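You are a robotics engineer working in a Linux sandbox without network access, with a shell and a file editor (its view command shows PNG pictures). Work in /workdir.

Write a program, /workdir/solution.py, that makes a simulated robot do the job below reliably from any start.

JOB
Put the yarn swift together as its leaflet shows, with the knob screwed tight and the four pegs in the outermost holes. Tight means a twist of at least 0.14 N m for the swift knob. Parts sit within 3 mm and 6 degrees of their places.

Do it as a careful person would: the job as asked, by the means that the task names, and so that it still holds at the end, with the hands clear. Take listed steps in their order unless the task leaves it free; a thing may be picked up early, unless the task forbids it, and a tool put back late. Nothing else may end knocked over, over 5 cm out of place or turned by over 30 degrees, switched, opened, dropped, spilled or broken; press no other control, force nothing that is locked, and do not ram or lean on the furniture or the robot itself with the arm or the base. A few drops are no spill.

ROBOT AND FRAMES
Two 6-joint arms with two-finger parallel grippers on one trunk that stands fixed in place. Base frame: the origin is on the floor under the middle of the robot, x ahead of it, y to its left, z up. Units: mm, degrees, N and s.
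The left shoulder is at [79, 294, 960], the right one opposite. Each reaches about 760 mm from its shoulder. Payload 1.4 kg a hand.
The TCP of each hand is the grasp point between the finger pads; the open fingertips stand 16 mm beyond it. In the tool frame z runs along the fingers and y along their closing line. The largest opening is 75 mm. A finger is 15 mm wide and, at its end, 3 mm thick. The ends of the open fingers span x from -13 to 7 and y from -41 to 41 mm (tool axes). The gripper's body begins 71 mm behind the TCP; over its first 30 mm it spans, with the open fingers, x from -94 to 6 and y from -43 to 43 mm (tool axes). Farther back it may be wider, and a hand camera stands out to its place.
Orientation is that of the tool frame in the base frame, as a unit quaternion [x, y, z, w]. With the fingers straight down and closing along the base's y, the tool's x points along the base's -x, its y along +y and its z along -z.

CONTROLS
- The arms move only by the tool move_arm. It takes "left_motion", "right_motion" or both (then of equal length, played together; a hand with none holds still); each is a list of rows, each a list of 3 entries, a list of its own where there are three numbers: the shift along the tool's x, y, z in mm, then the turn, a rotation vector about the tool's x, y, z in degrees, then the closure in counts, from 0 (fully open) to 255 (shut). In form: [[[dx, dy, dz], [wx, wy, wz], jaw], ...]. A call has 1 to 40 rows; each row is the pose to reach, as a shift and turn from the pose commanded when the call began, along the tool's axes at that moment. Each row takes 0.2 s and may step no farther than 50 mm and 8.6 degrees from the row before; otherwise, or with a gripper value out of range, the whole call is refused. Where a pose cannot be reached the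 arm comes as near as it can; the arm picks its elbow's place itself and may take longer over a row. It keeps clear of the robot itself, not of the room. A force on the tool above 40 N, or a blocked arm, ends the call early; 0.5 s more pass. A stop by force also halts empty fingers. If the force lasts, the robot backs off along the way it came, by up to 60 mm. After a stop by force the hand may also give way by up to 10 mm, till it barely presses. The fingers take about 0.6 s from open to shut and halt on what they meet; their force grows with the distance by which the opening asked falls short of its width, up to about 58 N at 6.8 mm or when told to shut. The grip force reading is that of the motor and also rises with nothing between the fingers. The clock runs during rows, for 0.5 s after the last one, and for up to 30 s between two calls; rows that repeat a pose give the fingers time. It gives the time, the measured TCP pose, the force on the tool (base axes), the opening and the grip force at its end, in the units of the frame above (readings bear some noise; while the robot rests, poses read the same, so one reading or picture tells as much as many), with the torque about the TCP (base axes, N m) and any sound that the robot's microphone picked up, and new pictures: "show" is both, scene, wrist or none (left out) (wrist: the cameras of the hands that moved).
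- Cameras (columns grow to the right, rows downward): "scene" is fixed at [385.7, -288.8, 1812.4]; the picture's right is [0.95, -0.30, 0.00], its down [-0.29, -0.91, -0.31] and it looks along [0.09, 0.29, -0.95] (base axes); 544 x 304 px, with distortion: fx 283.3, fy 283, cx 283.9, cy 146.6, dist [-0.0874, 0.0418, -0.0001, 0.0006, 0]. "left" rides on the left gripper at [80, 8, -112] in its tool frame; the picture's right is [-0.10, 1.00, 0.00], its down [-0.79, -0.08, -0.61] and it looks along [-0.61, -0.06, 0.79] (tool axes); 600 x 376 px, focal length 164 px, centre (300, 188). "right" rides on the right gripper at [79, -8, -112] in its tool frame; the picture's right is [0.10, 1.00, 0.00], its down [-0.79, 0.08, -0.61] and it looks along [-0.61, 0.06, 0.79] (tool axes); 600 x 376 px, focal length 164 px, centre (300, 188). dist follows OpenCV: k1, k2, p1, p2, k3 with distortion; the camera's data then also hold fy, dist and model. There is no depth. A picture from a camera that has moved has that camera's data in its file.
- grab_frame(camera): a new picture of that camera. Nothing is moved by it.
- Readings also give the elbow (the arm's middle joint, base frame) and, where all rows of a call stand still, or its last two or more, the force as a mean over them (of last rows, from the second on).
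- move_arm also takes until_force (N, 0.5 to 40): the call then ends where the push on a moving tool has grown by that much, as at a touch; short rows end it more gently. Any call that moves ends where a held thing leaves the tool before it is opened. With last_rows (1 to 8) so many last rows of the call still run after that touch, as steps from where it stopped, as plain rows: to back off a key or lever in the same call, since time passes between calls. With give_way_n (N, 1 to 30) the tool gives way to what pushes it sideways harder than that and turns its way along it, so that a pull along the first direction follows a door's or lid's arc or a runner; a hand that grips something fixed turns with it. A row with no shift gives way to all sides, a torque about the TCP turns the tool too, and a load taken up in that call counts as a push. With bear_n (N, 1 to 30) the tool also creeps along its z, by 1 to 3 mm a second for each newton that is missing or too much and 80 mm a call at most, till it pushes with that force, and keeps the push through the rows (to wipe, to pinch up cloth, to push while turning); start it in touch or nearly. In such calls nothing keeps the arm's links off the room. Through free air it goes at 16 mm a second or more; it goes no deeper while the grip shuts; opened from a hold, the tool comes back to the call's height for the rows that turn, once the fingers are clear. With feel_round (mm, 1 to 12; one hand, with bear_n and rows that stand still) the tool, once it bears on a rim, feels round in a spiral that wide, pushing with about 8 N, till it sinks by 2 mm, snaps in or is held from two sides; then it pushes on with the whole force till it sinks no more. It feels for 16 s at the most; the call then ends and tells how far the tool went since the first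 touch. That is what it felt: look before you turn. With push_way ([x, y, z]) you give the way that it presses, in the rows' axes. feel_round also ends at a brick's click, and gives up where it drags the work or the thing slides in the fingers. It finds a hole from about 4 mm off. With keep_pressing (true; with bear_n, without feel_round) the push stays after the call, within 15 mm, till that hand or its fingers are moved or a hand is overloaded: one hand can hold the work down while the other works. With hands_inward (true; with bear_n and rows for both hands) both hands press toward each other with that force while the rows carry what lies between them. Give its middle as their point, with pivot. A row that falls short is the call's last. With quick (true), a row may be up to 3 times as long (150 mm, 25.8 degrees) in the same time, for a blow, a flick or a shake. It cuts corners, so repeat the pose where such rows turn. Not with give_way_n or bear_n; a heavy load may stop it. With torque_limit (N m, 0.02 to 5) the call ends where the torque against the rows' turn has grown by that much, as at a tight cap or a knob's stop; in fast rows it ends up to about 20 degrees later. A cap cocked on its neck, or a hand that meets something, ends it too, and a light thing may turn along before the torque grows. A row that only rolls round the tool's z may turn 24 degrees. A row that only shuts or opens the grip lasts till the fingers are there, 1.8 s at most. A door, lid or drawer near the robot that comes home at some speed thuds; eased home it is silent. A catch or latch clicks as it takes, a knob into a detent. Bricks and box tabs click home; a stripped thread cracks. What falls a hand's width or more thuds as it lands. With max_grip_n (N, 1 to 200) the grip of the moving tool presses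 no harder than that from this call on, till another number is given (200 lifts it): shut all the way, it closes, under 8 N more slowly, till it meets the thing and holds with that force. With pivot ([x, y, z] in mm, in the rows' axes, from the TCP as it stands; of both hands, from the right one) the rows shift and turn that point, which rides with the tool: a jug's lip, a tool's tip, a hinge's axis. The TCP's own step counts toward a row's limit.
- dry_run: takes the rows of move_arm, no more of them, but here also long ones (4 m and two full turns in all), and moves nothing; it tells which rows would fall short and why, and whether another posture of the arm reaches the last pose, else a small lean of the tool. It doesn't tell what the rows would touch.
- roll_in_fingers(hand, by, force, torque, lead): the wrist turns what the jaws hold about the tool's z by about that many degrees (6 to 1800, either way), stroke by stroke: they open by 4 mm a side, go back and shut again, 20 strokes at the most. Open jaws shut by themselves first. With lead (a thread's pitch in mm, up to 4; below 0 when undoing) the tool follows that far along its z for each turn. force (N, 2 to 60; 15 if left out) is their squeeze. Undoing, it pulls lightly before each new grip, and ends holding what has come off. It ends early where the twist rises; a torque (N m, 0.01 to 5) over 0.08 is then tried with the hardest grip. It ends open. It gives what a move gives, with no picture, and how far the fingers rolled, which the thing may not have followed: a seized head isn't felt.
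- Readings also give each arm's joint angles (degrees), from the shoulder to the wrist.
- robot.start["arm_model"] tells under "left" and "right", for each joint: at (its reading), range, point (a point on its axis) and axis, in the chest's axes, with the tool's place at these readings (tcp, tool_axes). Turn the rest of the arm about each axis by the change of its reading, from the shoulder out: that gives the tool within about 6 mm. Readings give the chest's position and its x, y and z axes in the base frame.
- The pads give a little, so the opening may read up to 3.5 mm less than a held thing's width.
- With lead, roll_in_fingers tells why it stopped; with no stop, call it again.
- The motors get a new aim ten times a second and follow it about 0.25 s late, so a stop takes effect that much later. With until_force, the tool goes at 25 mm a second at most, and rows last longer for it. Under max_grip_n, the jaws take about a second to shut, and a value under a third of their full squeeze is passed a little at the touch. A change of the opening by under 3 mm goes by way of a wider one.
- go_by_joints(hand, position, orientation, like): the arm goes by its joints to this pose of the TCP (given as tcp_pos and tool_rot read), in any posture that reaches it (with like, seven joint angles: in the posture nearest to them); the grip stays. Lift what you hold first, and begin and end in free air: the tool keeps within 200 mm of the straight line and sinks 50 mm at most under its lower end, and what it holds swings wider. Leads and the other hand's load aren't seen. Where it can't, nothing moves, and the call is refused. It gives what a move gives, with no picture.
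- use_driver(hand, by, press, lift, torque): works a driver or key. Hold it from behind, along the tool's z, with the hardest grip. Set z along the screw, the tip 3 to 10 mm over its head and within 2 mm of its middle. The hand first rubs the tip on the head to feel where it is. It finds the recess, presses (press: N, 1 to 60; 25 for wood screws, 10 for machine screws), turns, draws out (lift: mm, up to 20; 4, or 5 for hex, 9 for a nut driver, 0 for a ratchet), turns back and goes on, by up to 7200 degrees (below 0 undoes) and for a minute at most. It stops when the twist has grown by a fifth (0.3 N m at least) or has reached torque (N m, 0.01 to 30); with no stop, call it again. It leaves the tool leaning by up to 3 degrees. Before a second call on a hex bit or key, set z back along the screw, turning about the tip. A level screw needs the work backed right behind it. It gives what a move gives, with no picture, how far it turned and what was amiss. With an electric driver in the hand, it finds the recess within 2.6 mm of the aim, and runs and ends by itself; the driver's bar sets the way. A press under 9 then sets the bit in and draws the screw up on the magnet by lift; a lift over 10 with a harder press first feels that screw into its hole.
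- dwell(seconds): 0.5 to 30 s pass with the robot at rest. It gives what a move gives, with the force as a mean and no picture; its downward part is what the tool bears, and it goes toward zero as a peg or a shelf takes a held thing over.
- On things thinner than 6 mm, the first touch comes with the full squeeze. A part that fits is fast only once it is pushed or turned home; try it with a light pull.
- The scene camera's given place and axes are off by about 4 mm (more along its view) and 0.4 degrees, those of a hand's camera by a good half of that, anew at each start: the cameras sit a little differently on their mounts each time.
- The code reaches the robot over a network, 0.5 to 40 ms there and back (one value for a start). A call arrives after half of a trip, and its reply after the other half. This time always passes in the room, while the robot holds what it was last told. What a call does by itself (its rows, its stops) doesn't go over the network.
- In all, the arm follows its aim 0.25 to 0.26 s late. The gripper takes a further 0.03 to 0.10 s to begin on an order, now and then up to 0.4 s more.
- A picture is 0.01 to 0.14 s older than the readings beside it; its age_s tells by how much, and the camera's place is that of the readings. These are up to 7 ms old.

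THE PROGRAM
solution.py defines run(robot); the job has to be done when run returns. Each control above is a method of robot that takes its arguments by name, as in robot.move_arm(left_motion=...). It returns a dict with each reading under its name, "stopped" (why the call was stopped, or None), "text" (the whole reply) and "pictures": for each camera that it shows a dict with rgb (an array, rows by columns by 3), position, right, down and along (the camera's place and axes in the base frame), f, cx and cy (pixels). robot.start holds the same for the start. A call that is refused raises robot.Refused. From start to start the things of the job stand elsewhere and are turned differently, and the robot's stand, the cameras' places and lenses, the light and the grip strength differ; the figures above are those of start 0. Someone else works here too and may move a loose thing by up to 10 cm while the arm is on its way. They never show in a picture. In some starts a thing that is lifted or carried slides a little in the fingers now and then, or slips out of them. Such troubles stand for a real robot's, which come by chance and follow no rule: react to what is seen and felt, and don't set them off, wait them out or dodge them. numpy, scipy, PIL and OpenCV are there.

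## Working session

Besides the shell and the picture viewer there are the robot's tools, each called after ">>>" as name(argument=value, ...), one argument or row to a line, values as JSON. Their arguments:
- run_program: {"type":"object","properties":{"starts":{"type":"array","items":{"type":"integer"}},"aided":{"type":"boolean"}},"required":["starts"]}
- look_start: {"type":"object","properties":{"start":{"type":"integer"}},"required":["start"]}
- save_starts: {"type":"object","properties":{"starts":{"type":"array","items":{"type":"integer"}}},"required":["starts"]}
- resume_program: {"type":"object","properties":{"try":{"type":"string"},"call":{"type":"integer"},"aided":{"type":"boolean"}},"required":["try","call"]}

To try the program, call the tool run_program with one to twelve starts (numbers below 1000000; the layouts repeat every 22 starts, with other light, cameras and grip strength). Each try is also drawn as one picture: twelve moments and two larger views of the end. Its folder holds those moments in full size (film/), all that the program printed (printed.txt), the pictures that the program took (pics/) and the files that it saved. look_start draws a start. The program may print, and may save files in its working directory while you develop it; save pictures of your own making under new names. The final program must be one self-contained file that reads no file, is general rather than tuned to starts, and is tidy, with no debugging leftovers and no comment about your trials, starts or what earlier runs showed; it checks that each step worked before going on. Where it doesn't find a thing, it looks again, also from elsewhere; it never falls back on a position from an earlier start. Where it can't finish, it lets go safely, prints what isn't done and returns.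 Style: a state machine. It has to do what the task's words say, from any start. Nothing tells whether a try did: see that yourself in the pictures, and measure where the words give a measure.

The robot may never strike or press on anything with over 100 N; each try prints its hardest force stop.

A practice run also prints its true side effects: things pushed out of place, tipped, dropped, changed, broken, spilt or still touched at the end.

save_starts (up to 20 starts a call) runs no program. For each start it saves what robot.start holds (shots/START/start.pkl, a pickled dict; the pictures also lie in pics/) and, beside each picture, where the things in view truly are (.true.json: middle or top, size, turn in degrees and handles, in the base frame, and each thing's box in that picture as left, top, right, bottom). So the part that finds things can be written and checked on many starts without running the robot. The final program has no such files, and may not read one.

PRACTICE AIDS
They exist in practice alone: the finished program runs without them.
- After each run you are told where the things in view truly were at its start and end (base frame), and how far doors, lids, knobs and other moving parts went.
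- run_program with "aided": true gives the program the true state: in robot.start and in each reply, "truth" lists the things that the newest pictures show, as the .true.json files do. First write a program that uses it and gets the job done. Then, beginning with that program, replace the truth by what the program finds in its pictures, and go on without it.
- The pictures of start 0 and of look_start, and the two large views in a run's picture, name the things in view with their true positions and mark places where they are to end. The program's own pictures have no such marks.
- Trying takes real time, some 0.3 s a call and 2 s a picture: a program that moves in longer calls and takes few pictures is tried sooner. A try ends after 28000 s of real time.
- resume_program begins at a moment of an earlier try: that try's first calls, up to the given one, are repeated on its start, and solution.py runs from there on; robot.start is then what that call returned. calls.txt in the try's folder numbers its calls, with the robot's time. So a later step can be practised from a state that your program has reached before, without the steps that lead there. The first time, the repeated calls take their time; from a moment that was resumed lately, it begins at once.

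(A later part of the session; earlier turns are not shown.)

```bash
cd /workdir; cat src/40_hand.py
```

```text
# ----------------------------------------------------------------------------------------- arms

class Kinematics:
    """The arm as its readings describe it."""

    JOINTS = [0, 1, 3, 4, 5, 6]

    def __init__(self, start, side):
        model, chest = start['arm_model'][side], frame(start['chest axes'], start['chest position'])
        self.at, self.limits, points, axes = (np.array(model[key], float)[self.JOINTS]
                                              for key in ('at', 'range', 'point', 'axis'))
        self.points, self.axes = apply(chest, points), unit(axes @ chest[:3, :3].T)
        self.tool = chest @ frame(model['tool_axes'], model['tcp'])
        self.outward = np.cross(self.axes[1], Z)
        self.wrist = self.points[4] + self.axes[4] * ((self.points[5] - self.points[4]) @ self.axes[4])
        upper, fore = self.flat(np.diff(self.points[1:4], axis=0))
        self.length, self.straight = abs(upper) + abs(fore), self.at[2] + np.angle(fore / upper, True)

    def flat(self, v):
        """Vectors in the plane of the arm, as complex numbers."""
        return v @ self.outward + 1j * v[..., 2]

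    def links(self, q):
        R = rot(self.axes * (q - self.at)[..., None])
        turns = pose(R, self.points - (R @ self.points[..., None])[..., 0])
        return np.stack(list(itertools.accumulate(np.moveaxis(turns, -3, 0), np.matmul)), -3)

    def forward(self, q):
        return self.links(q)[..., -1, :, :] @ self.tool

    def screws(self, q):
        """The joints' axes and the motion of the TCP for a radian of each."""
        links = self.links(q)
        axes = (links[..., :3, :3] @ self.axes[..., None])[..., 0]
        points = (links[..., :3, :3] @ self.points[..., None])[..., 0] + links[..., :3, 3]
        return axes, np.cross(axes, (links[..., -1:, :, :] @ self.tool)[..., :3, 3] - points)

    def inverse(self, T):
        """Joint angles with the elbow up, and the mm of reach left."""
        def angle(a, b, axis):
            return np.degrees(np.arctan2(np.cross(a, b) @ axis, b @ a))

        p, flat = self.points, self.flat
        wrist = apply(T @ inv(self.tool), self.wrist) - p[0]
        turn = wrap(bearing(wrist) - bearing(self.outward))
        back = spin(-Z, turn)
        wrist, R = (back @ wrist[..., None])[..., 0] + p[0], back @ T[..., :3, :3]
        pitch = np.angle(flat(R[..., 2]) / flat(self.tool[:3, 2]))
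        target = flat(wrist - p[1]) - flat(self.wrist - p[3]) * np.exp(1j * pitch)
        upper, fore = flat(p[2] - p[1]), flat(p[3] - p[2])
        a, b, c = abs(upper), abs(fore), abs(target)
        rise = np.angle(target) + np.arccos(np.clip((a * a + c * c - b * b) / (2 * a * c), -1, 1))
        shoulder = np.angle(upper) - rise
        elbow = np.angle(fore) - np.angle(target - a * np.exp(1j * rise)) - shoulder
        R = spin(self.axes[1], np.degrees(pitch)) @ R
        sway = angle(self.tool[:3, 2], R[..., 2], self.axes[4])
        roll = angle(self.tool[:3, 0], (spin(-self.axes[4], sway) @ R)[..., 0], self.axes[5])
        q = self.at + np.stack([turn * self.axes[0, 2], *np.degrees([shoulder, elbow, -pitch - shoulder - elbow]),
                                sway, roll], -1)
        q[..., 5] = wrap(q[..., 5])
        return q, a + b - c


class Calibration:
    """A Kalman filter for the difference between where the tool is read and where it is.

    Each joint has an offset, a scale error, play and a sag under load. The joints' errors also hold
    a shift of the tool that about cancels what the offsets do to its place. The arm's foot and the
    tool are each a little off, and a last term takes up what holds only near the present posture.
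    """

    JOINTS, SHIFT, FOOT, TOOL, LOCAL = slice(27), slice(24, 27), slice(27, 33), slice(33, 39), slice(39, 45)
    SIGMA = np.r_[np.c_[(.5, 1.2, 1.2, 3.5, 3, 3), [.4] * 6, (.2, .1, .1, .1, .1, .1), [.4] * 6].ravel(),
                  4, 4, 4, 6, 6, 4, .6, 1.2, .7, 1, 1, 1, .3, .3, .3, .8, .8, .8, .15, .15, .15]
    MIDDLE = np.array([0, 30, 75, 70, 90, 0])

    def __init__(self, kinematics):
        self.kinematics = kinematics
        spread = np.diag(self.SIGMA)
        spread[self.SHIFT, :24:4] = -np.radians(kinematics.screws(self.MIDDLE)[1].T) * self.SIGMA[:24:4]
        self.prior = spread @ spread.T
        self.x, self.cov = np.zeros(len(self.SIGMA)), self.prior

    def terms(self, q, lag):
        """The error of each joint for a unit of each unknown."""
        axes, motions = self.kinematics.screws(q)
        own = np.stack(np.broadcast_arrays(1., (q - self.MIDDLE) / 57, np.tanh(lag / .2), -motions[..., 2] / 300), -1)
        shifts = np.degrees(inv(np.concatenate([motions, axes], -1))[..., :3, :].swapaxes(-1, -2))
        return np.concatenate([(np.eye(6)[:, :, None] * own[..., None, :, :]).reshape(q.shape + (24,)), shifts], -1)

    def offsets(self, q, lag):
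        return self.terms(q, lag) @ self.x[self.JOINTS]

    def ends(self):
        origin = shift(self.kinematics.points[0])
        return origin @ twist(self.x[self.FOOT]) @ inv(origin), twist(self.x[self.TOOL] + self.x[self.LOCAL])

    def forward(self, true_q):
        foot, tool = self.ends()
        return foot @ self.kinematics.forward(true_q) @ tool

    def reading(self, true_q, lag=0., rounds=4):
        """What the joints read at these true angles, and the mm of reach that the shift uses up there."""
        straight = self.kinematics.straight
        q = np.maximum(true_q - self.x[:24:4], (-360, -360, 45, -360, 20, -360))
        for _ in range(rounds):
            terms = self.terms(q, lag)
            shifted = terms[..., self.SHIFT] @ self.x[self.SHIFT]
            plain, bend = true_q - terms[..., :24] @ self.x[:24], q[..., 2] - straight
            strength, wanted = shifted[..., 2] * bend, plain[..., 2] - straight
            bend = np.maximum((wanted + np.sqrt(np.maximum(wanted ** 2 - 4 * strength, 0))) / 2, 5)
            extra = strength / bend - shifted[..., 2]
            q = plain - shifted - np.multiply.outer(extra, (0, -.5, 1, -.5, 0, 0))
        return q, np.maximum(strength, 0) * np.radians(1) ** 2 * self.kinematics.length / 2

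    def inverse(self, T):
        """True joint angles for world poses, and the room left: mm of reach or degrees to a limit."""
        foot, tool = self.ends()
        q, reach = self.kinematics.inverse(inv(foot) @ T @ inv(tool))
        read, used = self.reading(q, rounds=2)
        low, high = self.kinematics.limits.T
        to_limit = np.minimum(np.minimum(q, read) - low, high - np.maximum(q, read)).min(-1)
        return q, np.minimum(reach - used, 2 * to_limit)

    def possible(self, true_q):
        """The nearest true joint angles that lie within the joints' ranges."""
        read = self.reading(true_q, rounds=2)[0]
        return true_q + np.clip(read, *(self.kinematics.limits + (1.5, -1.5)).T) - read

    def rates(self, q, lag):
        """The tool's motion, in its own axes, for each unknown."""
        true_q = q + self.offsets(q, lag)
        T = self.kinematics.forward(true_q)
        axes, motions = self.kinematics.screws(true_q)
        axes, motions = np.vstack([axes, np.zeros((3, 3)), np.eye(3)]), np.radians(motions)
        motions = np.vstack([motions, np.eye(3), np.radians(np.cross(np.eye(3), T[:3, 3] - self.kinematics.points[0]))])
        screws = np.c_[motions @ T[:3, :3], axes @ T[:3, :3]].T
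        return np.c_[screws[:, :6] @ self.terms(q, lag), screws[:, 6:], np.eye(6), np.eye(6)]

    def moved(self, degrees):
        """Forget what held only near the posture that the arm has left."""
        fade = np.ones(len(self.x))
        fade[self.LOCAL] = np.exp(-degrees / 25 - .02)
        self.x *= fade
        self.cov = self.cov * np.outer(fade, fade) + np.diag((1 - fade ** 2 + 2e-5) * self.SIGMA ** 2)

    def learn(self, q, lag, T, cov):
        """Take over a tool pose T, known to within cov, that a fit has made of this filter's own guess."""
        for _ in range(3):
            rates = self.rates(q, lag)
            guess = rates @ self.cov @ rates.T
            gain = self.cov @ rates.T @ inv(guess)
            self.x += gain @ untwist(inv(self.forward(q + self.offsets(q, lag))) @ T)
        self.cov = self.cov - gain @ (guess - cov) @ gain.T


OPEN = 74.9
MOUNTS = dict(left=(79.56, 7.84, -111.79, -28.44, -31.37, 91.79), right=(79.49, -7.8, -111.35, -30.58, -27.72, 81.09))
FINGER_OUTLINE = np.array([[11., 20.57, -61.85], [7.42, 23.96, -54.83], [6.63, 7.24, -12.75], [6.93, 1.6, 16.42],
                           [-1.26, -.07, 15.44], [-14.67, -.02, 3.84], [-50.98, 2.07, -39.08]])
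FINGER_SECTIONS = [(16, -2, 3), (8, -11, 3.5), (0, -18, 5), (-13, -29, 7.5), (-27, -41, 13), (-40, -52, 18),
                   (-55, -75, 24)]
FINGER = np.vstack([grid(np.linspace(far, 7, 3), (0, thick), (z,)) for z, far, thick in FINGER_SECTIONS])


def on_both_fingers(points, width):
    return [(points + Y * width / 2) * (1, side, 1) for side in (-1, 1)]


def gripper_balls(width):
    """Centres and radii of balls that stand for the fingers, the body, the wrist and the camera."""
    body = grid(np.linspace(-88, 2, 6), np.linspace(-1, 1, 7) * (37 + width / 4), (-68, -92))
    rest = [(-44, 0, -120, 34), (-44, 0, -166, 38), (82, 0, -114, 24), (50, 0, -122, 10), (25, 0, -128, 10)]
    fingers = np.vstack(on_both_fingers(FINGER, width))
    return np.vstack([np.c_[fingers, np.zeros(len(fingers))], np.c_[body, np.full(len(body), 8)], rest])


class FingerView(View):
    """A picture in which the outline of the open fingers is looked for, in the tool's frame."""

    def edges(self, things, of=None):
        parts = [(points, tangents * side) for side, outline in zip((-1, 1), on_both_fingers(FINGER_OUTLINE, OPEN))
                 for points, tangents in map(Shape.segment, outline, outline[1:])]
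        points, tangents = (np.vstack(column) for column in zip(*parts))
        uv, normal, _ = self.facing(points, tangents)
        return dict(point=points, uv=uv, normal=normal, owner=np.zeros(len(uv), int), weight=np.ones(len(uv)),
                    expect=np.tile(X * .6, (len(uv), 1)))


class Hand:
    """One arm with its gripper and camera, moved in the world frame."""

    FRICTION = np.array([[-.2, -1., -.45, -.35, -.38, -.33], [.25, .62, .35, .33, .48, .33]])
    STIFFNESS = np.array([1400, 1400, 1400, 350, 250, 250])

    def __init__(self, robot, side):
        self.robot, self.side = robot, side
        self.kinematics = Kinematics(robot.start, side)
        self.calibration = Calibration(self.kinematics)
        self.node = Node(np.eye(4))
        self.mount = Node(twist(MOUNTS[side]), None, (2.2, 2.2, 2.2, .25, .25, .25))
        self.finger_views = [FingerView(robot.start['pictures'][side], self.mount)]
        self.command = self.q = self.joints_of(robot.start)
        self.jaw, self.adrift, self.strain, self.bias = 0, False, np.zeros(6), np.zeros(6)
        self.load = self.hold = self.origin = None
        self.read(robot.start)

    @property
    def T(self):
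        return self.node.T

    @property
    def lag(self):
        return self.command - self.q

    @property
    def true_q(self):
        return self.q + self.calibration.offsets(self.q, self.lag)

    def joints_of(self, reply):
        R = Rotation.from_quat(reply[self.side + '_tool_rot']).as_matrix()
        return self.kinematics.inverse(pose(R, reply[self.side + '_tcp_pos']))[0]

    def read(self, reply):
        last, self.q = self.q, self.joints_of(reply)
        self.width, self.torque = reply[self.side + '_width'], reply[self.side + '_torque']
        self.predict(norm(self.q - last))

    def predict(self, degrees_moved):
        self.calibration.moved(degrees_moved)
        self.node.T = self.calibration.forward(self.true_q)
        rates = self.calibration.rates(self.q, self.lag)
        self.node.cov = rates @ self.calibration.cov @ rates.T

    def unsettle(self):
        """Trust the calibration less."""
        self.calibration.cov = self.calibration.cov + .05 * self.calibration.prior
        self.predict(0.)

    def limbs(self):
        """Sets of points whose hulls hold the arm's links."""
        links, cube = self.kinematics.links(self.true_q), grid(*[(-1, 1)] * 3)
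        joints = [apply(link, point) for link, point in zip(links, self.kinematics.points[:5])]
        balls = gripper_balls(OPEN)
        gripper = apply(self.T, (balls[:, None, :3] + (balls[:, None, 3:] + 8) * cube).reshape(-1, 3))
        return [np.vstack([a + 48 * cube, b + 48 * cube]) for a, b in zip(joints, joints[1:])] + [gripper]

    def measure_mount(self, picture):
        """Find where the camera sits, from the open fingers in its pictures."""
        self.finger_views.append(FingerView(picture, self.mount))
        fingers = [Node(np.eye(4))]
        align(self.finger_views[-1:], fingers, self.mount)
        fit = Fit(self.finger_views, fingers, (3, 2))
        if fit.match(*fingers) > .4:
            fit.keep()
            self.finger_views = None

    def view(self):
        """A new picture from the hand's camera, with the gripper left out."""
        picture = self.robot.grab_frame(camera=self.side)['pictures'][self.side]
        self.predict(0.)
        if self.finger_views and self.width > OPEN - 1:
            self.measure_mount(picture)
        view = View(picture, Node(self.mount.T, self.node))
        for part in (FINGER[:24], FINGER[18:]):
            for finger in on_both_fingers(part, self.width):
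                view.hide(apply(self.T, finger))
        slides = max(52, self.width / 2 + 25)
        for block in (((-60, 11), (-slides, slides), (-58, -66)), ((-60, 0), (-47, 47), (-66, -105)),
                      ((-60, -12), (-33, 33), (-95, -170))):
            view.hide(apply(self.T, grid(*block)))
        return view

    def learn(self):
        self.calibration.learn(self.q, self.lag, self.node.T, self.node.cov)

    def send(self, commands, jaws, **options):
        """Play joint commands, one a row; raises Stopped if the robot stops on the way."""
        commands = np.clip(commands, *(self.kinematics.limits + (.5, -.5)).T)
        rows, last_jaw, way = [], self.jaw, np.vstack([self.command, commands])
        tools, errors = self.kinematics.forward(way), self.calibration.offsets(way, 0.)
        for last, command, jaw, step, change in zip(way, commands, jaws, untwist(inv(tools[:-1]) @ tools[1:]),
                                                    np.diff(errors, axis=0)):
            n = int(max(norm(step[:3]) / 44, norm(step[3:]) / 7.8, abs(change).max() / .9)) + 1
            rows += [(last + (command - last) * k / n, jaw if k == n else last_jaw) for k in range(1, n + 1)]
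            last_jaw = jaw
        for first in range(0, len(rows), 40):
            part, jaws = zip(*rows[first:first + 40])
            steps = untwist(inv(self.kinematics.forward(self.command)) @ self.kinematics.forward(np.array(part)))
            motion = [[step[:3].tolist(), step[3:].tolist(), int(jaw)] for step, jaw in zip(steps, jaws)]
            reply = self.robot.move_arm(**{self.side + '_motion': motion}, **options)
            self.command, self.jaw = part[-1], jaws[-1]
            stop = reply['stopped'] or 'out of reach' in reply['text'] and 'a row fell short'
            if stop:
                self.command, self.adrift = self.joints_of(reply), True
            self.read(reply)
            if stop:
                raise Stopped(f'the {self.side} arm stopped: {stop}')

    def lead(self, path):
        """Commands for a path of true joint angles, each ahead by what friction will hold the joint back."""
        weight, middle = (WEIGHTS.get(self.load.kind, 0), apply(self.load.T, Z * 9)) if self.load else (0, np.zeros(3))
        axes, motions = self.kinematics.screws(path)
        levers = self.kinematics.forward(path)[:, None, :3, :3] @ middle
        sags = weight * (motions + np.cross(axes, levers))[..., 2] / self.STIFFNESS + self.bias
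        held_back, lags = np.clip(self.lag - self.strain - sags[0], *self.FRICTION * 1.8), []
        for step, sag in zip(np.diff(np.vstack([self.true_q, path]), axis=0), sags):
            change = np.where(step > 0, self.FRICTION[1], self.FRICTION[0]) - held_back
            held_back = held_back + change * np.minimum(abs(step) / np.where(change * step > 0, .3, 1.), 1)
            lags.append(sag + held_back)
        return self.calibration.reading(path, np.array(lags))[0] + lags

    def follow(self, path, jaw=None, push=(0, 0, 0), at=None, trim=0., **options):
        """Go along a path of true joint angles, with the soft joints strained so as to push with a force (N).

        Of what the tool then falls short, the share `trim` (one for each world axis) is made up for from now on.
        """
        axes, motions = self.kinematics.screws(path)
        moment = np.zeros(3) if at is None else np.cross(at - self.T[:3, 3], push)
        strain = (motions @ push + axes @ moment) / self.STIFFNESS
        self.bias = self.bias * np.exp(-abs(path[-1] - self.true_q).max() / 100)
        commands, jaws = self.lead(path) + strain, np.broadcast_to(self.jaw if jaw is None else jaw, len(path))
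        self.strain = strain[-1]
        self.send([*commands, commands[-1]], [*jaws, jaws[-1]], **options)
        rates = np.c_[np.radians(motions[-1]), axes[-1]]
        self.bias = np.clip(self.bias + ((path[-1] - self.true_q) @ rates * trim) @ inv(rates), -.6, .6)

    def trace(self, tools, wait=0, **options):
        """Go through poses, one a row, after some rows in which only the fingers move."""
        path = self.calibration.inverse(tools)[0]
        self.follow(np.vstack([np.tile(self.true_q, (wait, 1)), path]), **options)

    def line(self, goal, speed=12., **options):
        """Go straight to a pose, by at most `speed` mm a row."""
        step = untwist(inv(self.T) @ goal)
        shares = eased(max(norm(step[:3]) / speed, norm(step[3:]) / 4), 1)
        path, room = self.calibration.inverse(between(self.T, goal, shares))
        if room[-1] < 1 or room.min() < min(room[0], 1) - 1:
            raise Trouble(f'the {self.side} arm cannot reach that far')
        self.follow(path, **options)

    def grip(self, width, force=200., rows=4):
        """Move only the fingers."""
        self.send([self.command] * rows, [jaw_for(width)] * rows, max_grip_n=force)

    def anchor(self):
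        """After a stop the commanded pose is unknown: name it anew. Only in free air."""
        T = self.kinematics.forward(self.q)
        reply = self.robot.go_by_joints(hand=self.side, position=T[:3, 3].tolist(),
                                        orientation=Rotation.from_matrix(T[:3, :3]).as_quat().tolist())
        self.command, self.adrift = self.q, False
        self.read(reply)


def jaw_for(width):
    """The closure in counts for an opening."""
    return round(float(np.interp(width, (0, 16, 31.2, 46, OPEN), (255, 200, 150, 100, 0))))
```

```bash
cd /workdir; cat src/50_bench.py src/60_find.py
```

```text
# ------------------------------------------------------------------------- the bench and its map

ON_PLANE = np.array([1., 1., 0., 0., 0., .4])
FREE = np.array([1., 1., 1., 1., 1., 1.])
Z_TURN = np.array([0., 0., 0., 0., 0., 1.])
IN_AIR, SLIDING = .3, np.array([.5, .5, 0, 0, 0, 0])
FINGER_ROOM = 16.
STAND_FRONT, STAND_TOP = 155., 895.
LINE_OF_SIGHT = np.outer(np.linspace(.15, .9, 12), (80, 0, -112))


def grasps(kind):
    """Tool poses in a part's frame that pinch it, and how awkward each is."""
    shape, headings = SHAPES[kind], np.arange(0, 360, 15)
    if shape.boxes:
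        offsets = np.array([20, 34, 46, 62, 80])[:4 if shape.length < 300 else None]
        rolls, lifts = ((-8, 0, 8), (0, 5)) if shape.length < 300 else (np.arange(-21, 22, 3), (0,))
        choices = grid(np.r_[-offsets, offsets], (0, 180), range(-10, 41, 10), rolls, lifts)
    elif kind == 'peg':
        choices = grid((0,), headings, range(10, 66, 5), (0,), (0,))
    else:
        choices = grid((0,), headings, range(-24, 49, 6), (0,), (0, 4))
    offset, heading, pitch, roll, lift = choices.T
    R = spin(X, roll) @ aim(heading, pitch)
    place = np.outer(offset, X) - R @ (.5, 0, 2 if kind == 'peg' else 9)
    if kind == 'peg':
        place[:, 2] += 88
    else:
        tips = np.vstack(on_both_fingers(FINGER[:6], shape.width + FINGER_ROOM))
        place[:, 2] = 2. + lift - (R @ tips.T)[:, 2].min(1)
    cost = (offset / 45) ** 2 + (roll / 6) ** 2 + lift / 2 + ((pitch - (35 if kind == 'peg' else 22)) / 18) ** 2
    return pose(R, place), cost


class Plan:
    """Which hand takes a part, how, and to which of the seats."""

    def __init__(self, hand, part, grasp, seat, cost):
        self.hand, self.part, self.grasp, self.seat, self.cost = hand, part, grasp, seat, cost


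class Bench:
    """Both hands and what is known of the things before them."""

    def __init__(self, robot):
        self.robot = robot
        self.hands = [Hand(robot, side) for side in ('left', 'right')]
        self.things, self.view = {}, None

    def riders(self, part):
        """The part and all that rides on it."""
        return [thing for thing in self.things.values() if part in thing.lineage()]

    def match(self, hand, view, *sought):
        """Fit the hand and the things to a picture; `sought` ones may be far off."""
        things = list(self.things.values())
        if np.trace(hand.node.cov[3:, 3:]) > .6:
            align([view], things, hand.node)
        for thing in sought:
            align([view], things, thing)
        return Fit([view], things)

    def age(self, hand):
        """Allow for the little that things may have moved since the last look."""
        for thing in self.things.values():
            if thing is hand.load:
                thing.T, thing.cov = hand.hold, np.zeros((6, 6))
                thing.doubt((.25, .25, 1.5, 0, 0, 0), shift(hand.T[:3, 3]))
                thing.doubt((0, 0, 0, .7, 2, .5), hand.T)
            elif thing.kind == 'lower' and thing.parent:
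                thing.doubt((.1, .1, 0, .1, .1, 1))
            elif thing.kind == 'upper' and thing.parent:
                thing.doubt(Z_TURN * .5)
            elif thing.kind != 'board' and thing.parent is None:
                thing.doubt(ON_PLANE * (.7 if thing.kind == 'base' and hand.load else .15))

    def look(self, hand, part=None, doubt=None):
        """Take a picture and correct everything by it. What doesn't match is sought farther off."""
        view, sought = hand.view(), []
        self.age(hand)
        fit = self.match(hand, view)
        suspects = [(thing, Z_TURN * 12 if thing.parent else (3, 3, 0, 0, 0, 10)) for thing in fit.things
                    if thing.kind == 'base' or thing.kind == 'lower' and thing.parent is self.things.get('base')]
        for suspect, sigma in suspects + [(part, doubt)] * bool(part):
            riders = self.riders(suspect)
            if fit.match(*riders) < .72 and (suspect is part or fit.shown(*riders) > 20):
                known = suspect.cov
                suspect.doubt(sigma, hand.T if suspect is hand.load else None)
                wider = self.match(hand, view, *sought, suspect)
                if wider.match(*riders) > fit.match(*riders) + .1:
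                    fit, sought = wider, sought + [suspect]
                else:
                    suspect.cov = known
        resting = [thing for thing in fit.things if thing is not hand.load]
        around = [thing for thing in resting if thing is not part or thing.parent]

        def quality(f):
            matches = [f.match(*things) for things in (around, resting) if f.shown(*things) > 12]
            return max(matches, default=f.match(*f.things))

        if quality(fit) < .65:
            hand.unsettle()
            fit = max(fit, self.match(hand, view, *sought), key=quality)
        if quality(fit) < .5:
            return None
        if hand.load in sought:
            hand.hold = fit.corrected(hand.load)
        fit.keep()
        hand.learn()
        view.node.parent, self.view = copy.copy(hand.node), view
        return fit

    def gaps(self, points, spare=()):
        """How far points are from the table, the robot's stand and, less a margin, from the things."""
        x, z = points[..., 0], points[..., 2]
        gaps = np.minimum(z - TABLE_TOP, np.maximum(x - STAND_FRONT, z - STAND_TOP))
        for thing in self.things.values():
            if thing not in spare and not any(hand.load is thing for hand in self.hands):
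                margin = 0 if thing.kind == 'board' else 2.5
                gaps = np.minimum(gaps, thing.shape.distance(apply(inv(thing.world()), points)) - margin)
        return gaps

    def clearance(self, tools, width, spare=(), load=None):
        """How far the gripper, with a load in it, stays from everything else at these poses."""
        balls = gripper_balls(width)
        if load:
            hull = apply(load.T, load.shape.hull())
            balls = np.vstack([balls, np.c_[hull, np.zeros(len(hull))]])
        return (self.gaps(apply(tools, balls[:, :3]), spare) - balls[:, 3]).min(-1)

    def best_plan(self, part, seats, lift, extra, variety):
        """The easiest way to take a part to one of the seats, coming from `lift` mm above it.

        The seats have extra costs. With some variety, a grasp that has failed isn't chosen over and over.
        """
        def strain(hand, tools, height):
            room = np.minimum(hand.calibration.inverse(tools)[1], hand.calibration.inverse(above(tools, height))[1] + 1)
            return np.where(room > 4, 14 / np.maximum(room, 4), np.inf)

        holds, awkward = grasps(part.kind)
        awkward = awkward + variety * np.random.default_rng(variety).random(len(holds))
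        opening, best = part.shape.width + FINGER_ROOM, None
        lifted = apply(above(part.world(), np.array([20, 35])), part.shape.hull())
        if part.parent is None and self.gaps(lifted, [part]).min() < -2:
            return None
        for hand in self.hands:
            picks = part.world() @ holds
            cost = awkward + strain(hand, picks, 22)
            usable = np.flatnonzero(cost < np.inf)
            usable = usable[np.argsort(cost[usable])][:400]
            if len(usable):
                cost[usable] += 4 * (self.gaps(apply(picks[usable], LINE_OF_SIGHT), [part]).min(1) < 3)
                usable = usable[self.clearance(picks[usable], opening, [part]) > 1]
                usable = usable[np.argsort(cost[usable])][:120]
            if len(usable) == 0:
                continue
            total = cost[usable, None] + extra + 2 * strain(hand, seats @ holds[usable, None], lift) ** 2
            for flat in np.argsort(total, None)[:300]:
                i, k = np.unravel_index(flat, total.shape)
                if total[i, k] >= (best.cost if best else np.inf):
                    break
                if self.clearance(above(seats[k] @ holds[usable[i]], 3), part.shape.width + 12, [part]) > 1:
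                    best = Plan(hand, part, holds[usable[i]], k, total[i, k])
        return best

    @staticmethod
    def within_reach(hand, tools):
        """The poses, drawn toward the arm's foot as far as it takes to reach them."""
        for _ in range(5):
            inward = unit((hand.kinematics.points[0] - tools[..., :3, 3]) * (1, 1, 0))
            tools = shift(inward * np.clip(4 - hand.calibration.inverse(tools)[1], 0, 40)[..., None]) @ tools
        return tools

    def climb(self, hand, start, height):
        """True joint angles on the way up from a pose."""
        tools = self.within_reach(hand, above(start, height * np.r_[0, eased(height, 25)]))
        return hand.calibration.possible(hand.calibration.inverse(tools)[0])

    def rise(self, hand, height):
        hand.follow(self.climb(hand, hand.T, height)[1:])

    def travel(self, hand, goal, width=None):
        """Go to a pose through free air, over the things in the way."""
        if hand.adrift:
            hand.anchor()
        top, best = max(hand.T[2, 3], goal[2, 3]), None
        for level in (0, top, top + 25, top + 50, top + 80, top + 120, top + 160):
            up, down = (self.climb(hand, T, max(level - T[2, 3], 0)) for T in (hand.T, goal))
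            ends = hand.calibration.forward(np.array([up[-1], down[-1]]))
            length = max(norm(ends[1, :3, 3] - ends[0, :3, 3]), 5 * abs(down[-1] - up[-1]).max())
            probes = up[-1] + np.outer(np.linspace(0, 1, int(length / 12) + 2), down[-1] - up[-1])
            gap = self.clearance(hand.calibration.forward(probes), max(hand.width, width or 0), load=hand.load).min()
            if best is None or gap > best[0]:
                across = up[-1] + np.outer(eased(length, 36), down[-1] - up[-1])
                best = gap, np.vstack([up[1:] if level > hand.T[2, 3] else up[:0], across,
                                       down[-2::-1] if level > goal[2, 3] else down[:0]])
            if gap > 15:
                break
        if best[0] < 3:
            raise Trouble(f'there is no free way for the {hand.side} hand')
        hand.follow(best[1], None if width is None else jaw_for(width), trim=IN_AIR)


# -------------------------------------------------------------------------------------- finding

BARS, DISCS = ('lower', 'upper', 'rack', 'base', 'foot'), ('spacer', 'knob', 'washer')
PEGS = ('peg1', 'peg2', 'peg3', 'peg4')
CELL = 4.
PLAN_X, PLAN_Y = np.arange(240, 841, CELL), np.arange(-720, 621, CELL)
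PLAN = grid(PLAN_X, PLAN_Y)
LIGHT_WOOD, DARK_WOOD = (.25, .6, .03), (-.33, .73, -.04)
TINT_BESIDE_BOARD = dict(lower=LIGHT_WOOD, upper=LIGHT_WOOD, rack=LIGHT_WOOD, base=DARK_WOOD, foot=DARK_WOOD,
                         washer=DARK_WOOD, peg=DARK_WOOD, spacer=(.48, .33, 0), knob=(-.8, .21, -.03))


def on_plan(height):
    return np.c_[PLAN, np.full(len(PLAN), height)]


def blobs(likeness, weight, length, width, yaws, rim=14):
    """The best places for a bar or disc in a plan of the bench: score, x, y and yaw."""
    weight, likeness = (a.reshape(len(PLAN_X), -1).astype(np.float32) for a in (weight, likeness))
    reach = int((np.hypot(length, width) / 2 + rim) / CELL) + 2
    offsets = grid(*[np.arange(-reach, reach + 1) * CELL] * 2)
    scores = []
    for yaw in yaws:
        local = offsets @ spin(Z, yaw)[:2, :2]
        out = (abs(local) - (length / 2, width / 2)).max(1) if length > width else norm(local, axis=1) - width / 2
        means = []
        for zone, least in ((out < -2, .55), ((out > 3) & (out < 3 + rim), .3)):
            kernel = (zone / zone.sum()).reshape(2 * reach + 1, -1).astype(np.float32)
            seen, found = (cv2.filter2D(image, -1, kernel, borderType=cv2.BORDER_CONSTANT)
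                           for image in (weight, weight * likeness))
            means.append(found / np.maximum(seen, least))
        scores.append(means[0] - means[1])
    score, yaw = np.max(scores, 0).ravel(), np.array(yaws)[np.argmax(scores, 0).ravel()]
    peaks = []
    while len(peaks) < 4 and score.max() > .15:
        i = score.argmax()
        peaks.append((score[i], *PLAN[i], yaw[i]))
        local = (PLAN - PLAN[i]) @ spin(Z, yaw[i])[:2, :2]
        score[(abs(local) < (length * .7, width)).all(1)] = 0
    return peaks


class Finder(Bench):
    """Finds the things in the pictures, without knowing where they are."""

    def __init__(self, robot):
        super().__init__(robot)
        picture = robot.start['pictures']['scene']
        self.given_camera = frame([picture[axis] for axis in ('right', 'down', 'along')], picture['position'])
        self.scene_camera, self.astray = Node(self.given_camera), {}

    def scene(self):
        """A new picture from the fixed camera, with the robot's arms left out."""
        view = View(self.robot.grab_frame(camera='scene')['pictures']['scene'], self.scene_camera)
        for hand in self.hands:
            for points in hand.limbs():
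                view.hide(points)
        return view

    def find_board(self, views):
        """Place the board, and the fixed camera by it; gives the share of its edges that were seen."""
        self.scene_camera.put(self.given_camera, None, 0)
        blue, weight = np.zeros((2, len(PLAN)))
        for view in views:
            uv = view.project(on_plan(BOARD_TOP))[0]
            bright, red, green = tints(view.soft)[view.pixels(uv)].T
            blue += view.shows(uv) & (bright > 4.1) & (red < -.02) & (abs(green) < .11)
            weight += view.shows(uv)
        peaks = blobs(blue / np.maximum(weight, 1), weight > 0, *2 * BOARD_HALF, np.arange(-110, -69, 2), 30)
        if not peaks or peaks[0][0] < .35:
            return 0
        _, x, y, yaw = peaks[0]
        board = self.things['board'] = Node(pose(spin(Z, yaw), (x, y, BOARD_TOP)), None, (12, 6, 0, 0, 0, 1.5), 'board')
        self.scene_camera.doubt((1, 1, 8, .1, .1, 0))
        for node in (board, self.scene_camera):
            align(views, [board], node)
        fit = Fit(views, [board])
        fit.keep()
        board.cov, self.scene_camera.cov = np.zeros((6, 6)), np.diag([4, 4, 9, .04, .04, .04])
        return fit.match(board)

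    def candidates(self, kind, views, others):
        """Places where something of the part's colour and size lies."""
        shape, board = SHAPES[kind], self.things['board']
        points = on_plan(BOARD_TOP + min(shape.height, 20) / 2)
        over_board = (abs(apply(inv(board.T), points)[:, :2]) < BOARD_HALF).all(1)
        likeness, weight = np.zeros((2, len(points)))
        for view in views:
            uv, seen = view.project(points)
            free = view.shows(uv, [apply(thing.world(), thing.shape.hull()) for thing in others if thing is not board])
            tint = tints(view.soft)[view.pixels(uv)]
            if (free & over_board).sum() > 500:
                unlike = (tint - np.median(tint[free & over_board], 0) - TINT_BESIDE_BOARD[kind]) / (.24, .2, .1)
                sharpness = free * view.f * (view.node.world()[2, 3] - BOARD_TOP) / (seen ** 2).sum(1)
                likeness += sharpness * np.exp(-(unlike ** 2).sum(1) / 2)
                weight += sharpness
        usable = (weight > .05) & (over_board | (TINT_BESIDE_BOARD[kind] is not LIGHT_WOOD))
        return blobs(likeness / (weight + 1e-6), usable, shape.length, shape.width,
                     np.arange(-90, 90, 3) if shape.boxes else [0])

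    def rests(self, kind, x, y, yaw):
        """Ways in which a part may lie near a place, on the board, on the table or leaning on the board's edge."""
        shape, board, flat = SHAPES[kind], self.things['board'].T, spin(Z, yaw)
        local = apply(inv(board), np.array([x, y, 0]))[:2]
        edge = np.argmax(abs(local) - BOARD_HALF)
        outward, beyond = board[:3, edge] * np.sign(local[edge]), abs(local[edge]) - BOARD_HALF[edge]
        reach = abs(outward @ flat[:, :2]) @ (shape.length, shape.width) / 2 if shape.boxes else shape.width / 2
        half, step = shape.height / 2, BOARD_TOP - TABLE_TOP - 1
        tilts = np.geomspace(np.radians(47), np.arcsin(step / 2 / reach), 30)
        overhangs = step / np.tan(tilts) - reach * np.cos(tilts) + half * np.sin(tilts)
        ways, along = {}, 8 if shape.boxes else 3
        for change in (0, -4, 4):
            centre = np.array([x, y, 0]) + outward * change
            if beyond + change < 1:
                ways.setdefault('board', (pose(flat, centre + Z * BOARD_TOP), (along, 3, 0, 0, 0, 1.5)))
            elif beyond + change > reach:
                ways.setdefault('table', (pose(flat, centre + Z * (TABLE_TOP + 1)), (along, 3, 1, 0, 0, 1.5)))
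            else:
                tilt = np.interp(beyond + change, overhangs, tilts)
                R = spin(np.cross(Z, outward), np.degrees(tilt)) @ flat
                centre[2] = TABLE_TOP + 1 + reach * np.sin(tilt) + half * np.cos(tilt)
                tipping = (5, 1.5) if shape.boxes else (8, 8)
                ways[change] = pose(R, centre - R[:, 2] * half), (along, 2.5, 1.5, *tipping, 1.5)
        return [Node(T, None, sigma, kind) for T, sigma in ways.values()]

    def settle(self, part, views, others):
        """Fit a guessed part to the pictures; gives the share of its edges that they bear out."""
        align(views, others + [part], part)
        fit = Fit(views, others + [part], (3, 2), part)
        fit.keep()
        return fit.match(part) * min(fit.shown(part) / 3, 1)

    def find(self, name, views, least=1.05):
        """Look for a part all over the bench; tells whether it was found."""
        kind, part = name.rstrip('1234'), self.things.get(name) or self.astray.get(name)
        others = [thing for thing in self.things.values() if part not in thing.lineage()]
        best, most = None, least
        for score, x, y, yaw in self.candidates(kind, views, others):
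            far = part is not None and norm(part.world()[:2, 3] - (x, y)) > 150
            for guess in self.rests(kind, x, y, yaw) if score + .9 > most else ():
                merit = score + self.settle(guess, views, others) - .15 * far
                if merit > most:
                    best, most = guess, merit
        if best is None:
            return False
        if part is None:
            part = best
        elif best.shape.boxes and best.T[:3, 0] @ part.world()[:3, 0] < 0:
            best.T = best.T @ pose(spin(Z, 180))
        part.T, part.cov, part.parent = best.T, best.cov * 4, None
        self.things[name] = self.astray.pop(name, part)
        if kind == 'rack':
            for peg, x in zip(PEGS, (75, 25, -25, -75)):
                self.things.setdefault(peg, Node(shift((x, 0, 4)), part, (.3, .3, 0, .7, .7, 0), 'peg'))
        return True

    def tell_apart(self, views, *names):
        """Swap two bars of one size if their notches suit the pictures better that way."""
        def evidence():
            fit = Fit(views, list(self.things.values()), (2,), a, b)
            return fit.shown(a, b) * (fit.match(a, b) - .6)

        a, b = (self.things[name] for name in names)
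        before = evidence()
        a.T, a.cov, b.T, b.cov = b.T, b.cov, a.T, a.cov
        if evidence() < before:
            a.T, a.cov, b.T, b.cov = b.T, b.cov, a.T, a.cov

    def find_feet(self, views):
        """Measure anew how the feet lie, as they may have turned under the arms."""
        base, lower, things = self.things['base'], self.things['lower'], list(self.things.values())
        known, place = lower.cov, lower.T[:3, 3]
        lower.put(lower.world(), None, 0)
        base.doubt(Z_TURN * 18)
        align(views, things, base)
        Fit(views, things, (3, 2), base).keep()
        lower.T, lower.parent, lower.cov = pose(upright(inv(base.T) @ lower.T)[:3, :3], place), base, known

    def park(self, hand):
        """Draw a hand back; the left one no farther out than the board goes, as the room may end there."""
        end = self.things['board'].T[1, 3] + BOARD_HALF[0] if self.things else 0
        heading, x, y = (0, 285, np.clip(end, 280, 440)) if hand.side == 'left' else (-25, 250, -490)
        rest = pose(aim(heading, 8), (x, y, 970))
        if norm(hand.T[:3, 3] - rest[:3, 3]) > 40:
            self.travel(hand, rest)

    def survey(self):
        """Find all things and calibrate both arms by them."""
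        self.things, views = {}, [self.scene()]
        self.find_board(views)
        for hand in self.hands:
            self.park(hand)
        views.append(self.scene())
        if self.find_board(views) < .4:
            raise Trouble('the parts board is not to be seen')
        for name in BARS[:2]:
            if self.find(name, views, .75):
                self.things[name].doubt(ON_PLANE * 4)
        for hand in self.hands:
            seen = list(itertools.islice(self.overlook(hand), 2))
            if len(seen) < 2:
                raise Trouble(f'the {hand.side} camera does not make out the board')
            views += seen
        self.things = dict(board=self.things['board'])
        for name in BARS + DISCS:
            if not self.find(name, views):
                self.search(name)
        self.tell_apart(views, 'lower', 'upper')
        self.tell_apart(views, 'base', 'foot')
        Fit(views, list(self.things.values()), (3, 2)).keep()

    def make_room(self, hand):
        """Draw the other hand back."""
        for other in self.hands:
            if other is not hand:
                self.park(other)

    def overlook(self, hand):
        """Yields pictures from high above the hand's half of the board."""
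        side, (x, y) = 1 if hand.side == 'left' else -1, self.things['board'].T[:2, 3]
        self.make_room(hand)
        for heading, pitch, ahead, aside, height in ((20, 0, -110, 290, 970), (55, 20, -90, 190, 945),
                                                     (0, 10, -160, 200, 990), (35, -10, -40, 260, 950)):
            tool = pose(aim(-side * heading, pitch), (x + ahead, y * .7 + side * aside, height))
            self.travel(hand, self.within_reach(hand, tool), OPEN)
            if self.look(hand):
                yield self.view

    def search(self, name):
        """Look for a part in new pictures, from more and more places, the nearest first."""
        if name in self.things and not any(thing.parent is self.things[name] for thing in self.things.values()):
            self.astray[name] = self.things.pop(name)
        last = self.things.get(name) or self.astray.get(name)
        views = []
        for hand in self.hands if last and last.world()[1, 3] > 0 else self.hands[::-1]:
            for view in self.overlook(hand):
                views.append(view)
                if len(views) > 1 and self.find(name, views + [self.scene()]):
                    return
        raise Trouble(f'the {name} is not to be found')
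```

```bash
cd /workdir; cat src/10_math.py src/20_shapes.py | head -320
```

```text
"""Puts a yarn swift together as its leaflet shows.

The leaflet's order: the foot across the base, then spacer, lower arm, upper arm and washer onto the
bolt, the knob screwed tight, and a peg into each outermost hole. `Job` is the state machine:

    begin -> choose -> fetch (<-> bring_in_reach) -> insert -> verify -> choose
             choose -> screw_down | inspect -> choose
             choose -> withdraw, when nothing is left to do
    a trouble in any state -> recover, and after too many -> give_up -> withdraw

The joints are soft and their readings lie, so all places are measured with the hand cameras:
each picture is matched against the edges of the known parts, which corrects both the places of
the parts and an error model of the arm. Units are mm and degrees; poses are 4 x 4 matrices in a
world frame that is tied to the parts board.
"""
import collections
import contextlib
import copy
import itertools

import cv2
import numpy as np
from scipy.spatial.transform import Rotation

X, Y, Z = np.eye(3)
inv, norm = np.linalg.inv, np.linalg.norm


class Trouble(Exception):
    """A step did not work out."""


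class Stopped(Trouble):
    """The robot ended a move early."""


# ---------------------------------------------------------------------------------------- poses

def unit(v):
    return v / (norm(v, axis=-1, keepdims=True) + 1e-12)


def rot(v):
    """Rotation matrices of rotation vectors."""
    v = np.asarray(v, float)
    return Rotation.from_rotvec(v.reshape(-1, 3), degrees=True).as_matrix().reshape(v.shape + (3,))


def spin(axis, angle):
    return rot(np.multiply.outer(angle, axis))


def pose(R=np.eye(3), p=(0, 0, 0)):
    T = np.zeros(np.broadcast_shapes(np.shape(R)[:-2], np.shape(p)[:-1]) + (4, 4))
    T[..., :3, :3], T[..., :3, 3], T[..., 3, 3] = R, p, 1
    return T


def shift(p):
    return pose(p=p)


def twist(x):
    """The pose of a shift and a rotation vector."""
    x = np.asarray(x, float)
    return pose(rot(x[..., 3:]), x[..., :3])


def untwist(T):
    return np.concatenate([T[..., :3, 3], Rotation.from_matrix(T[..., :3, :3]).as_rotvec(degrees=True)], -1)


def about(point, R):
    """The motion that turns by R round a point."""
    return shift(point) @ pose(R) @ shift(-np.asarray(point))


def apply(T, points):
    moved = np.atleast_2d(points) @ T[..., :3, :3].swapaxes(-1, -2) + T[..., None, :3, 3]
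    return moved[..., 0, :] if np.ndim(points) == 1 else moved


def frame(axes, origin):
    return pose(Rotation.from_matrix(np.transpose(axes)).as_matrix(), origin)


def between(A, B, shares):
    """Poses on the straight way from A to B."""
    return A @ twist(np.multiply.outer(shares, untwist(inv(A) @ B)))


def above(T, height):
    return shift(np.multiply.outer(height, Z)) @ T


def eased(length, speed):
    """Shares of a way, one a row, that begin and end slowly."""
    n = int(length / speed * 1.5) + 2
    return .5 - .5 * np.cos(np.pi * np.arange(1, n + 1) / n)


def bearing(v):
    return np.degrees(np.arctan2(v[..., 1], v[..., 0]))


def wrap(angle, period=360):
    return (angle + period / 2) % period - period / 2


def lean(T):
    return np.degrees(np.arccos(np.clip(T[2, 2], -1, 1)))


def upright(T):
    """The pose T without its lean."""
    return pose(spin(Z, bearing(T[:3, 0])), T[:3, 3])


def aim(heading, pitch, roll=0.):
    """Tool axes with the fingers down, then leant toward the heading by pitch, and sideways by roll."""
    return spin(Z, heading) @ spin(-Y, pitch) @ np.diag([-1., 1., -1.]) @ spin(X, roll)


def grid(*axes):
    return np.array(list(itertools.product(*axes)), float)


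def root(cov):
    values, vectors = np.linalg.eigh(cov)
    return vectors * np.sqrt(np.maximum(values, 0))


# ---------------------------------------------------------------------------------------- parts

TABLE_TOP, BOARD_TOP = 740., 749.
BOARD_HALF = np.array([400.1, 149.8])
BOLT_TIP = 82.
PIN = 16.
NOTCH = dict(foot=10., upper=9.)
OUTER_HOLE = 200.
WEIGHTS = dict(foot=1.15, spacer=.25, lower=1.8, upper=1.8)

UNKNOWN, BLUE, BIRCH, BEECH, WALNUT, NYLON, BLACK, STEEL, HOLE = range(9)
COLOURS = np.array([[128, 128, 128], [105, 128, 142], [190, 168, 122], [180, 142, 90], [125, 85, 62],
                    [215, 212, 200], [50, 50, 52], [128, 128, 128], [60, 40, 22]], float)


class Shape:
    """Boxes and upright cylinders, with the edges that a camera sees of them."""

    def __init__(self, length, width, height):
        self.length, self.width, self.height = length, width, height
        self.boxes, self.rounds, self.holes, self.edges = [], [], [], []

    @staticmethod
    def segment(a, b, step=4.):
        a, b = np.array(a, float), np.array(b, float)
        n = max(3, round(norm(b - a) / step))
        return a + np.outer(np.arange(n) + .5, b - a) / n, np.tile((b - a) / n, (n, 1))

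    def ring(self, x, z, radius, n):
        out = spin(Z, np.arange(n) * 360 / n)
        self.edges.append((out[:, :, 0] * radius + (x, 0, z), out[:, :, 1] * 2 * np.pi * radius / n))

    def prism(self, outline, half):
        for (x0, z0), (x1, z1) in zip(outline, outline[1:] + outline[:1]):
            self.edges += [self.segment((x0, y, z0), (x1, y, z1)) for y in (-half, half)]
            self.edges.append(self.segment((x0, -half, z0), (x0, half, z0)))

    def hole(self, x, z, radius):
        self.holes.append((x, z, radius))
        self.ring(x, z, radius, 14)

    def round(self, radius, low, high, material, rims=()):
        self.rounds.append((radius, low, high, material))
        for z in rims:
            self.ring(0, z, radius, 28)

    def outline(self, eye):
        """Points and tangents of all edges, with the flanks of the cylinders as seen from the eye."""
        edges = list(self.edges)
        for radius, low, high, _ in self.rounds:
            half = np.degrees(np.arccos(radius / max(norm(eye[:2]), radius)))
            for foot in spin(Z, bearing(eye) + np.array([-half, half]))[:, :, 0] * radius:
                edges.append(self.segment(foot + Z * low, foot + Z * high, 3.))
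        return np.vstack([p for p, _ in edges]), np.vstack([t for _, t in edges])

    def cast(self, eye, rays):
        """For each ray: how far it goes, the material that it meets and whether that faces up."""
        depth, material, top = np.full(len(rays), np.inf), np.zeros(len(rays), int), np.zeros(len(rays), bool)
        with np.errstate(all='ignore'):
            spans = []
            for low, high, stuff in self.boxes:
                a, b = (low - eye) / rays, (high - eye) / rays
                near = np.minimum(a, b)
                spans.append((near.max(1), np.maximum(a, b).min(1), near[:, 2], stuff))
            square, middle = (rays[:, :2] ** 2).sum(1), -rays[:, :2] @ eye[:2]
            for radius, low, high, stuff in self.rounds:
                half = np.sqrt(middle ** 2 - square * (eye[:2] @ eye[:2] - radius ** 2))
                a, b = (low - eye[2]) / rays[:, 2], (high - eye[2]) / rays[:, 2]
                cap = np.minimum(a, b)
                spans.append((np.maximum((middle - half) / square, cap),
                              np.minimum((middle + half) / square, np.maximum(a, b)), cap, stuff))
            for enter, leave, cap, stuff in spans:
                hit = (enter < leave) & (enter > 0) & (enter < depth)
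                depth[hit], material[hit], top[hit] = enter[hit], stuff, (enter == cap)[hit]
            level = eye[2] + rays[:, 2] * depth
            for x, z, radius in self.holes:
                through = eye + rays * ((z - eye[2]) / rays[:, 2:])
                material[top & (abs(level - z) < 1.5) & (np.hypot(through[:, 0] - x, through[:, 1]) < radius)] = HOLE
        return depth, material, top

    def distance(self, points):
        """How far points are from the shape; below zero inside it."""
        gaps = [abs(points - np.add(low, high) / 2) - np.subtract(high, low) / 2 for low, high, _ in self.boxes]
        gaps += [np.stack([norm(points[..., :2], axis=-1) - radius,
                           abs(points[..., 2] - (low + high) / 2) - (high - low) / 2], -1)
                 for radius, low, high, _ in self.rounds]
        return np.min([norm(np.maximum(g, 0), axis=-1) + np.minimum(g.max(-1), 0) for g in gaps], 0)

    def hull(self):
        """Points that stand for the shape when it is carried past other things."""
        half = self.width / 2
        if self.boxes:
            return grid(np.linspace(-.5, .5, self.length // 14) * self.length, (-half, half), (0, self.height))
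        around = spin(Z, np.arange(0, 360, 60))[:, :, 0] * half
        return np.vstack([around + Z * z for z in np.linspace(0, self.height, 2 + self.height // 25)])


def notched_bar(length, width, height, notch, notch_up, material, holes):
    """One half of a lapped cross."""
    shape = Shape(length, width, height)
    end, side, gap, low, high, middle = length / 2 - .1, width / 2 - .1, notch / 2 + .1, .85, height - .3, height / 2
    whole, cut = (low, high) if notch_up else (high, low)
    shape.prism([(-end, whole), (end, whole), (end, cut), (gap, cut), (gap, middle), (-gap, middle), (-gap, cut),
                 (-end, cut)], side)
    shape.boxes += [((-end, -side, low), (-gap, side, high), material),
                    ((gap, -side, low), (end, side, high), material),
                    ((-gap - 1, -side, min(whole, middle)), (gap + 1, side, max(whole, middle)), material)]
    for x, radius in holes:
        shape.hole(x, middle if notch_up and x == 0 else high, radius)
    return shape


def disc(radius, height, under, over, bore, material):
    """A short cylinder whose rounded rims show `under` and `over` mm inside its lower and upper face."""
    shape = Shape(2 * radius, 2 * radius, height)
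    shape.round(radius, under, height - over, material, (under, height - over))
    if bore:
        shape.hole(0, height, bore)
    return shape


def make_shapes():
    holes = [(0, 4.1)] + [(x * side, 3.85) for x in (120, 160, OUTER_HOLE) for side in (-1, 1)]
    base = notched_bar(220, 36, 20, 36.7, True, WALNUT, [])
    base.round(3.3, 10, BOLT_TIP, STEEL)
    peg = Shape(13.7, 13.7, 126)
    peg.round(3.8, 0, PIN, WALNUT)
    peg.round(7, PIN, 54, WALNUT, (PIN,))
    for radius, low, high in ((6.65, 54, 71), (6.2, 71, 86), (5.85, 86, 109), (8.4, 113, 121)):
        peg.round(radius, low, high, WALNUT)
    rack = Shape(200, 32, 20)
    rack.prism([(-100.2, 0), (100.2, 0), (100.2, 20.1), (-100.2, 20.1)], 16.1)
    rack.boxes.append(((-100.2, -16.1, 0), (100.2, 16.1, 20.1), BIRCH))
    board = Shape(800, 300, 0)
    corners = np.c_[BOARD_HALF * [(-1, -1), (1, -1), (1, 1), (-1, 1)], np.zeros(4)]
    board.edges += [Shape.segment(a, b, 6.) for a, b in zip(corners, np.roll(corners, 1, 0))]
    board.boxes += [(corners[0] - Z * .2, corners[2], BLUE), (corners[0] - Z * 9, corners[2] - Z * .2, BIRCH),
                    (corners[0] - (16, 16, 12), corners[2] + (16, 16, -9), BIRCH)]
    return dict(board=board, rack=rack, base=base, peg=peg,
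                foot=notched_bar(220, 36, 20, 36.7, False, WALNUT, [(0, 4.4)]),
                lower=notched_bar(440, 30, 18, 30.6, True, BEECH, holes),
                upper=notched_bar(440, 30, 18, 30.6, False, BEECH, holes),
                spacer=disc(18., 22, 1.46, .35, 4.1, NYLON),
                washer=disc(13.85, 12, 1., .3, 4.25, WALNUT),
                knob=disc(15.2, 20, 1., 2.2, 0, BLACK))


SHAPES = make_shapes()


class Node:
    """A pose relative to a parent, with its uncertainty and the correction of a fit under way."""

    def __init__(self, T, parent=None, sigma=0., kind=None):
        self.T, self.parent, self.kind = T, parent, kind
        self.cov = np.diag(np.square(sigma) * np.ones(6))
        self.fix = np.zeros(6)

    @property
    def shape(self):
        return SHAPES[self.kind]

    def world(self):
        local = self.T @ twist(self.fix) if self.fix.any() else self.T
        return local if self.parent is None else self.parent.world() @ local

    def lineage(self):
        return [self] + (self.parent.lineage() if self.parent else [])

    def doubt(self, sigma, axes=None):
        """Add uncertainty, given in the node's own axes or in those of a world pose."""
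        T = np.eye(4) if axes is None else inv(self.world()) @ axes
        R = T[:3, :3]
        spread = np.block([[R, np.radians(np.cross(T[:3, 3], R.T).T)], [np.zeros((3, 3)), R]]) * sigma
        self.cov = self.cov + spread @ spread.T

    def put(self, T, parent, sigma):
        """Place the node at the world pose T, to ride on the parent from now on."""
        self.T, self.parent = T if parent is None else inv(parent.world()) @ T, parent
        self.cov = np.diag(np.square(sigma) * np.ones(6))
```

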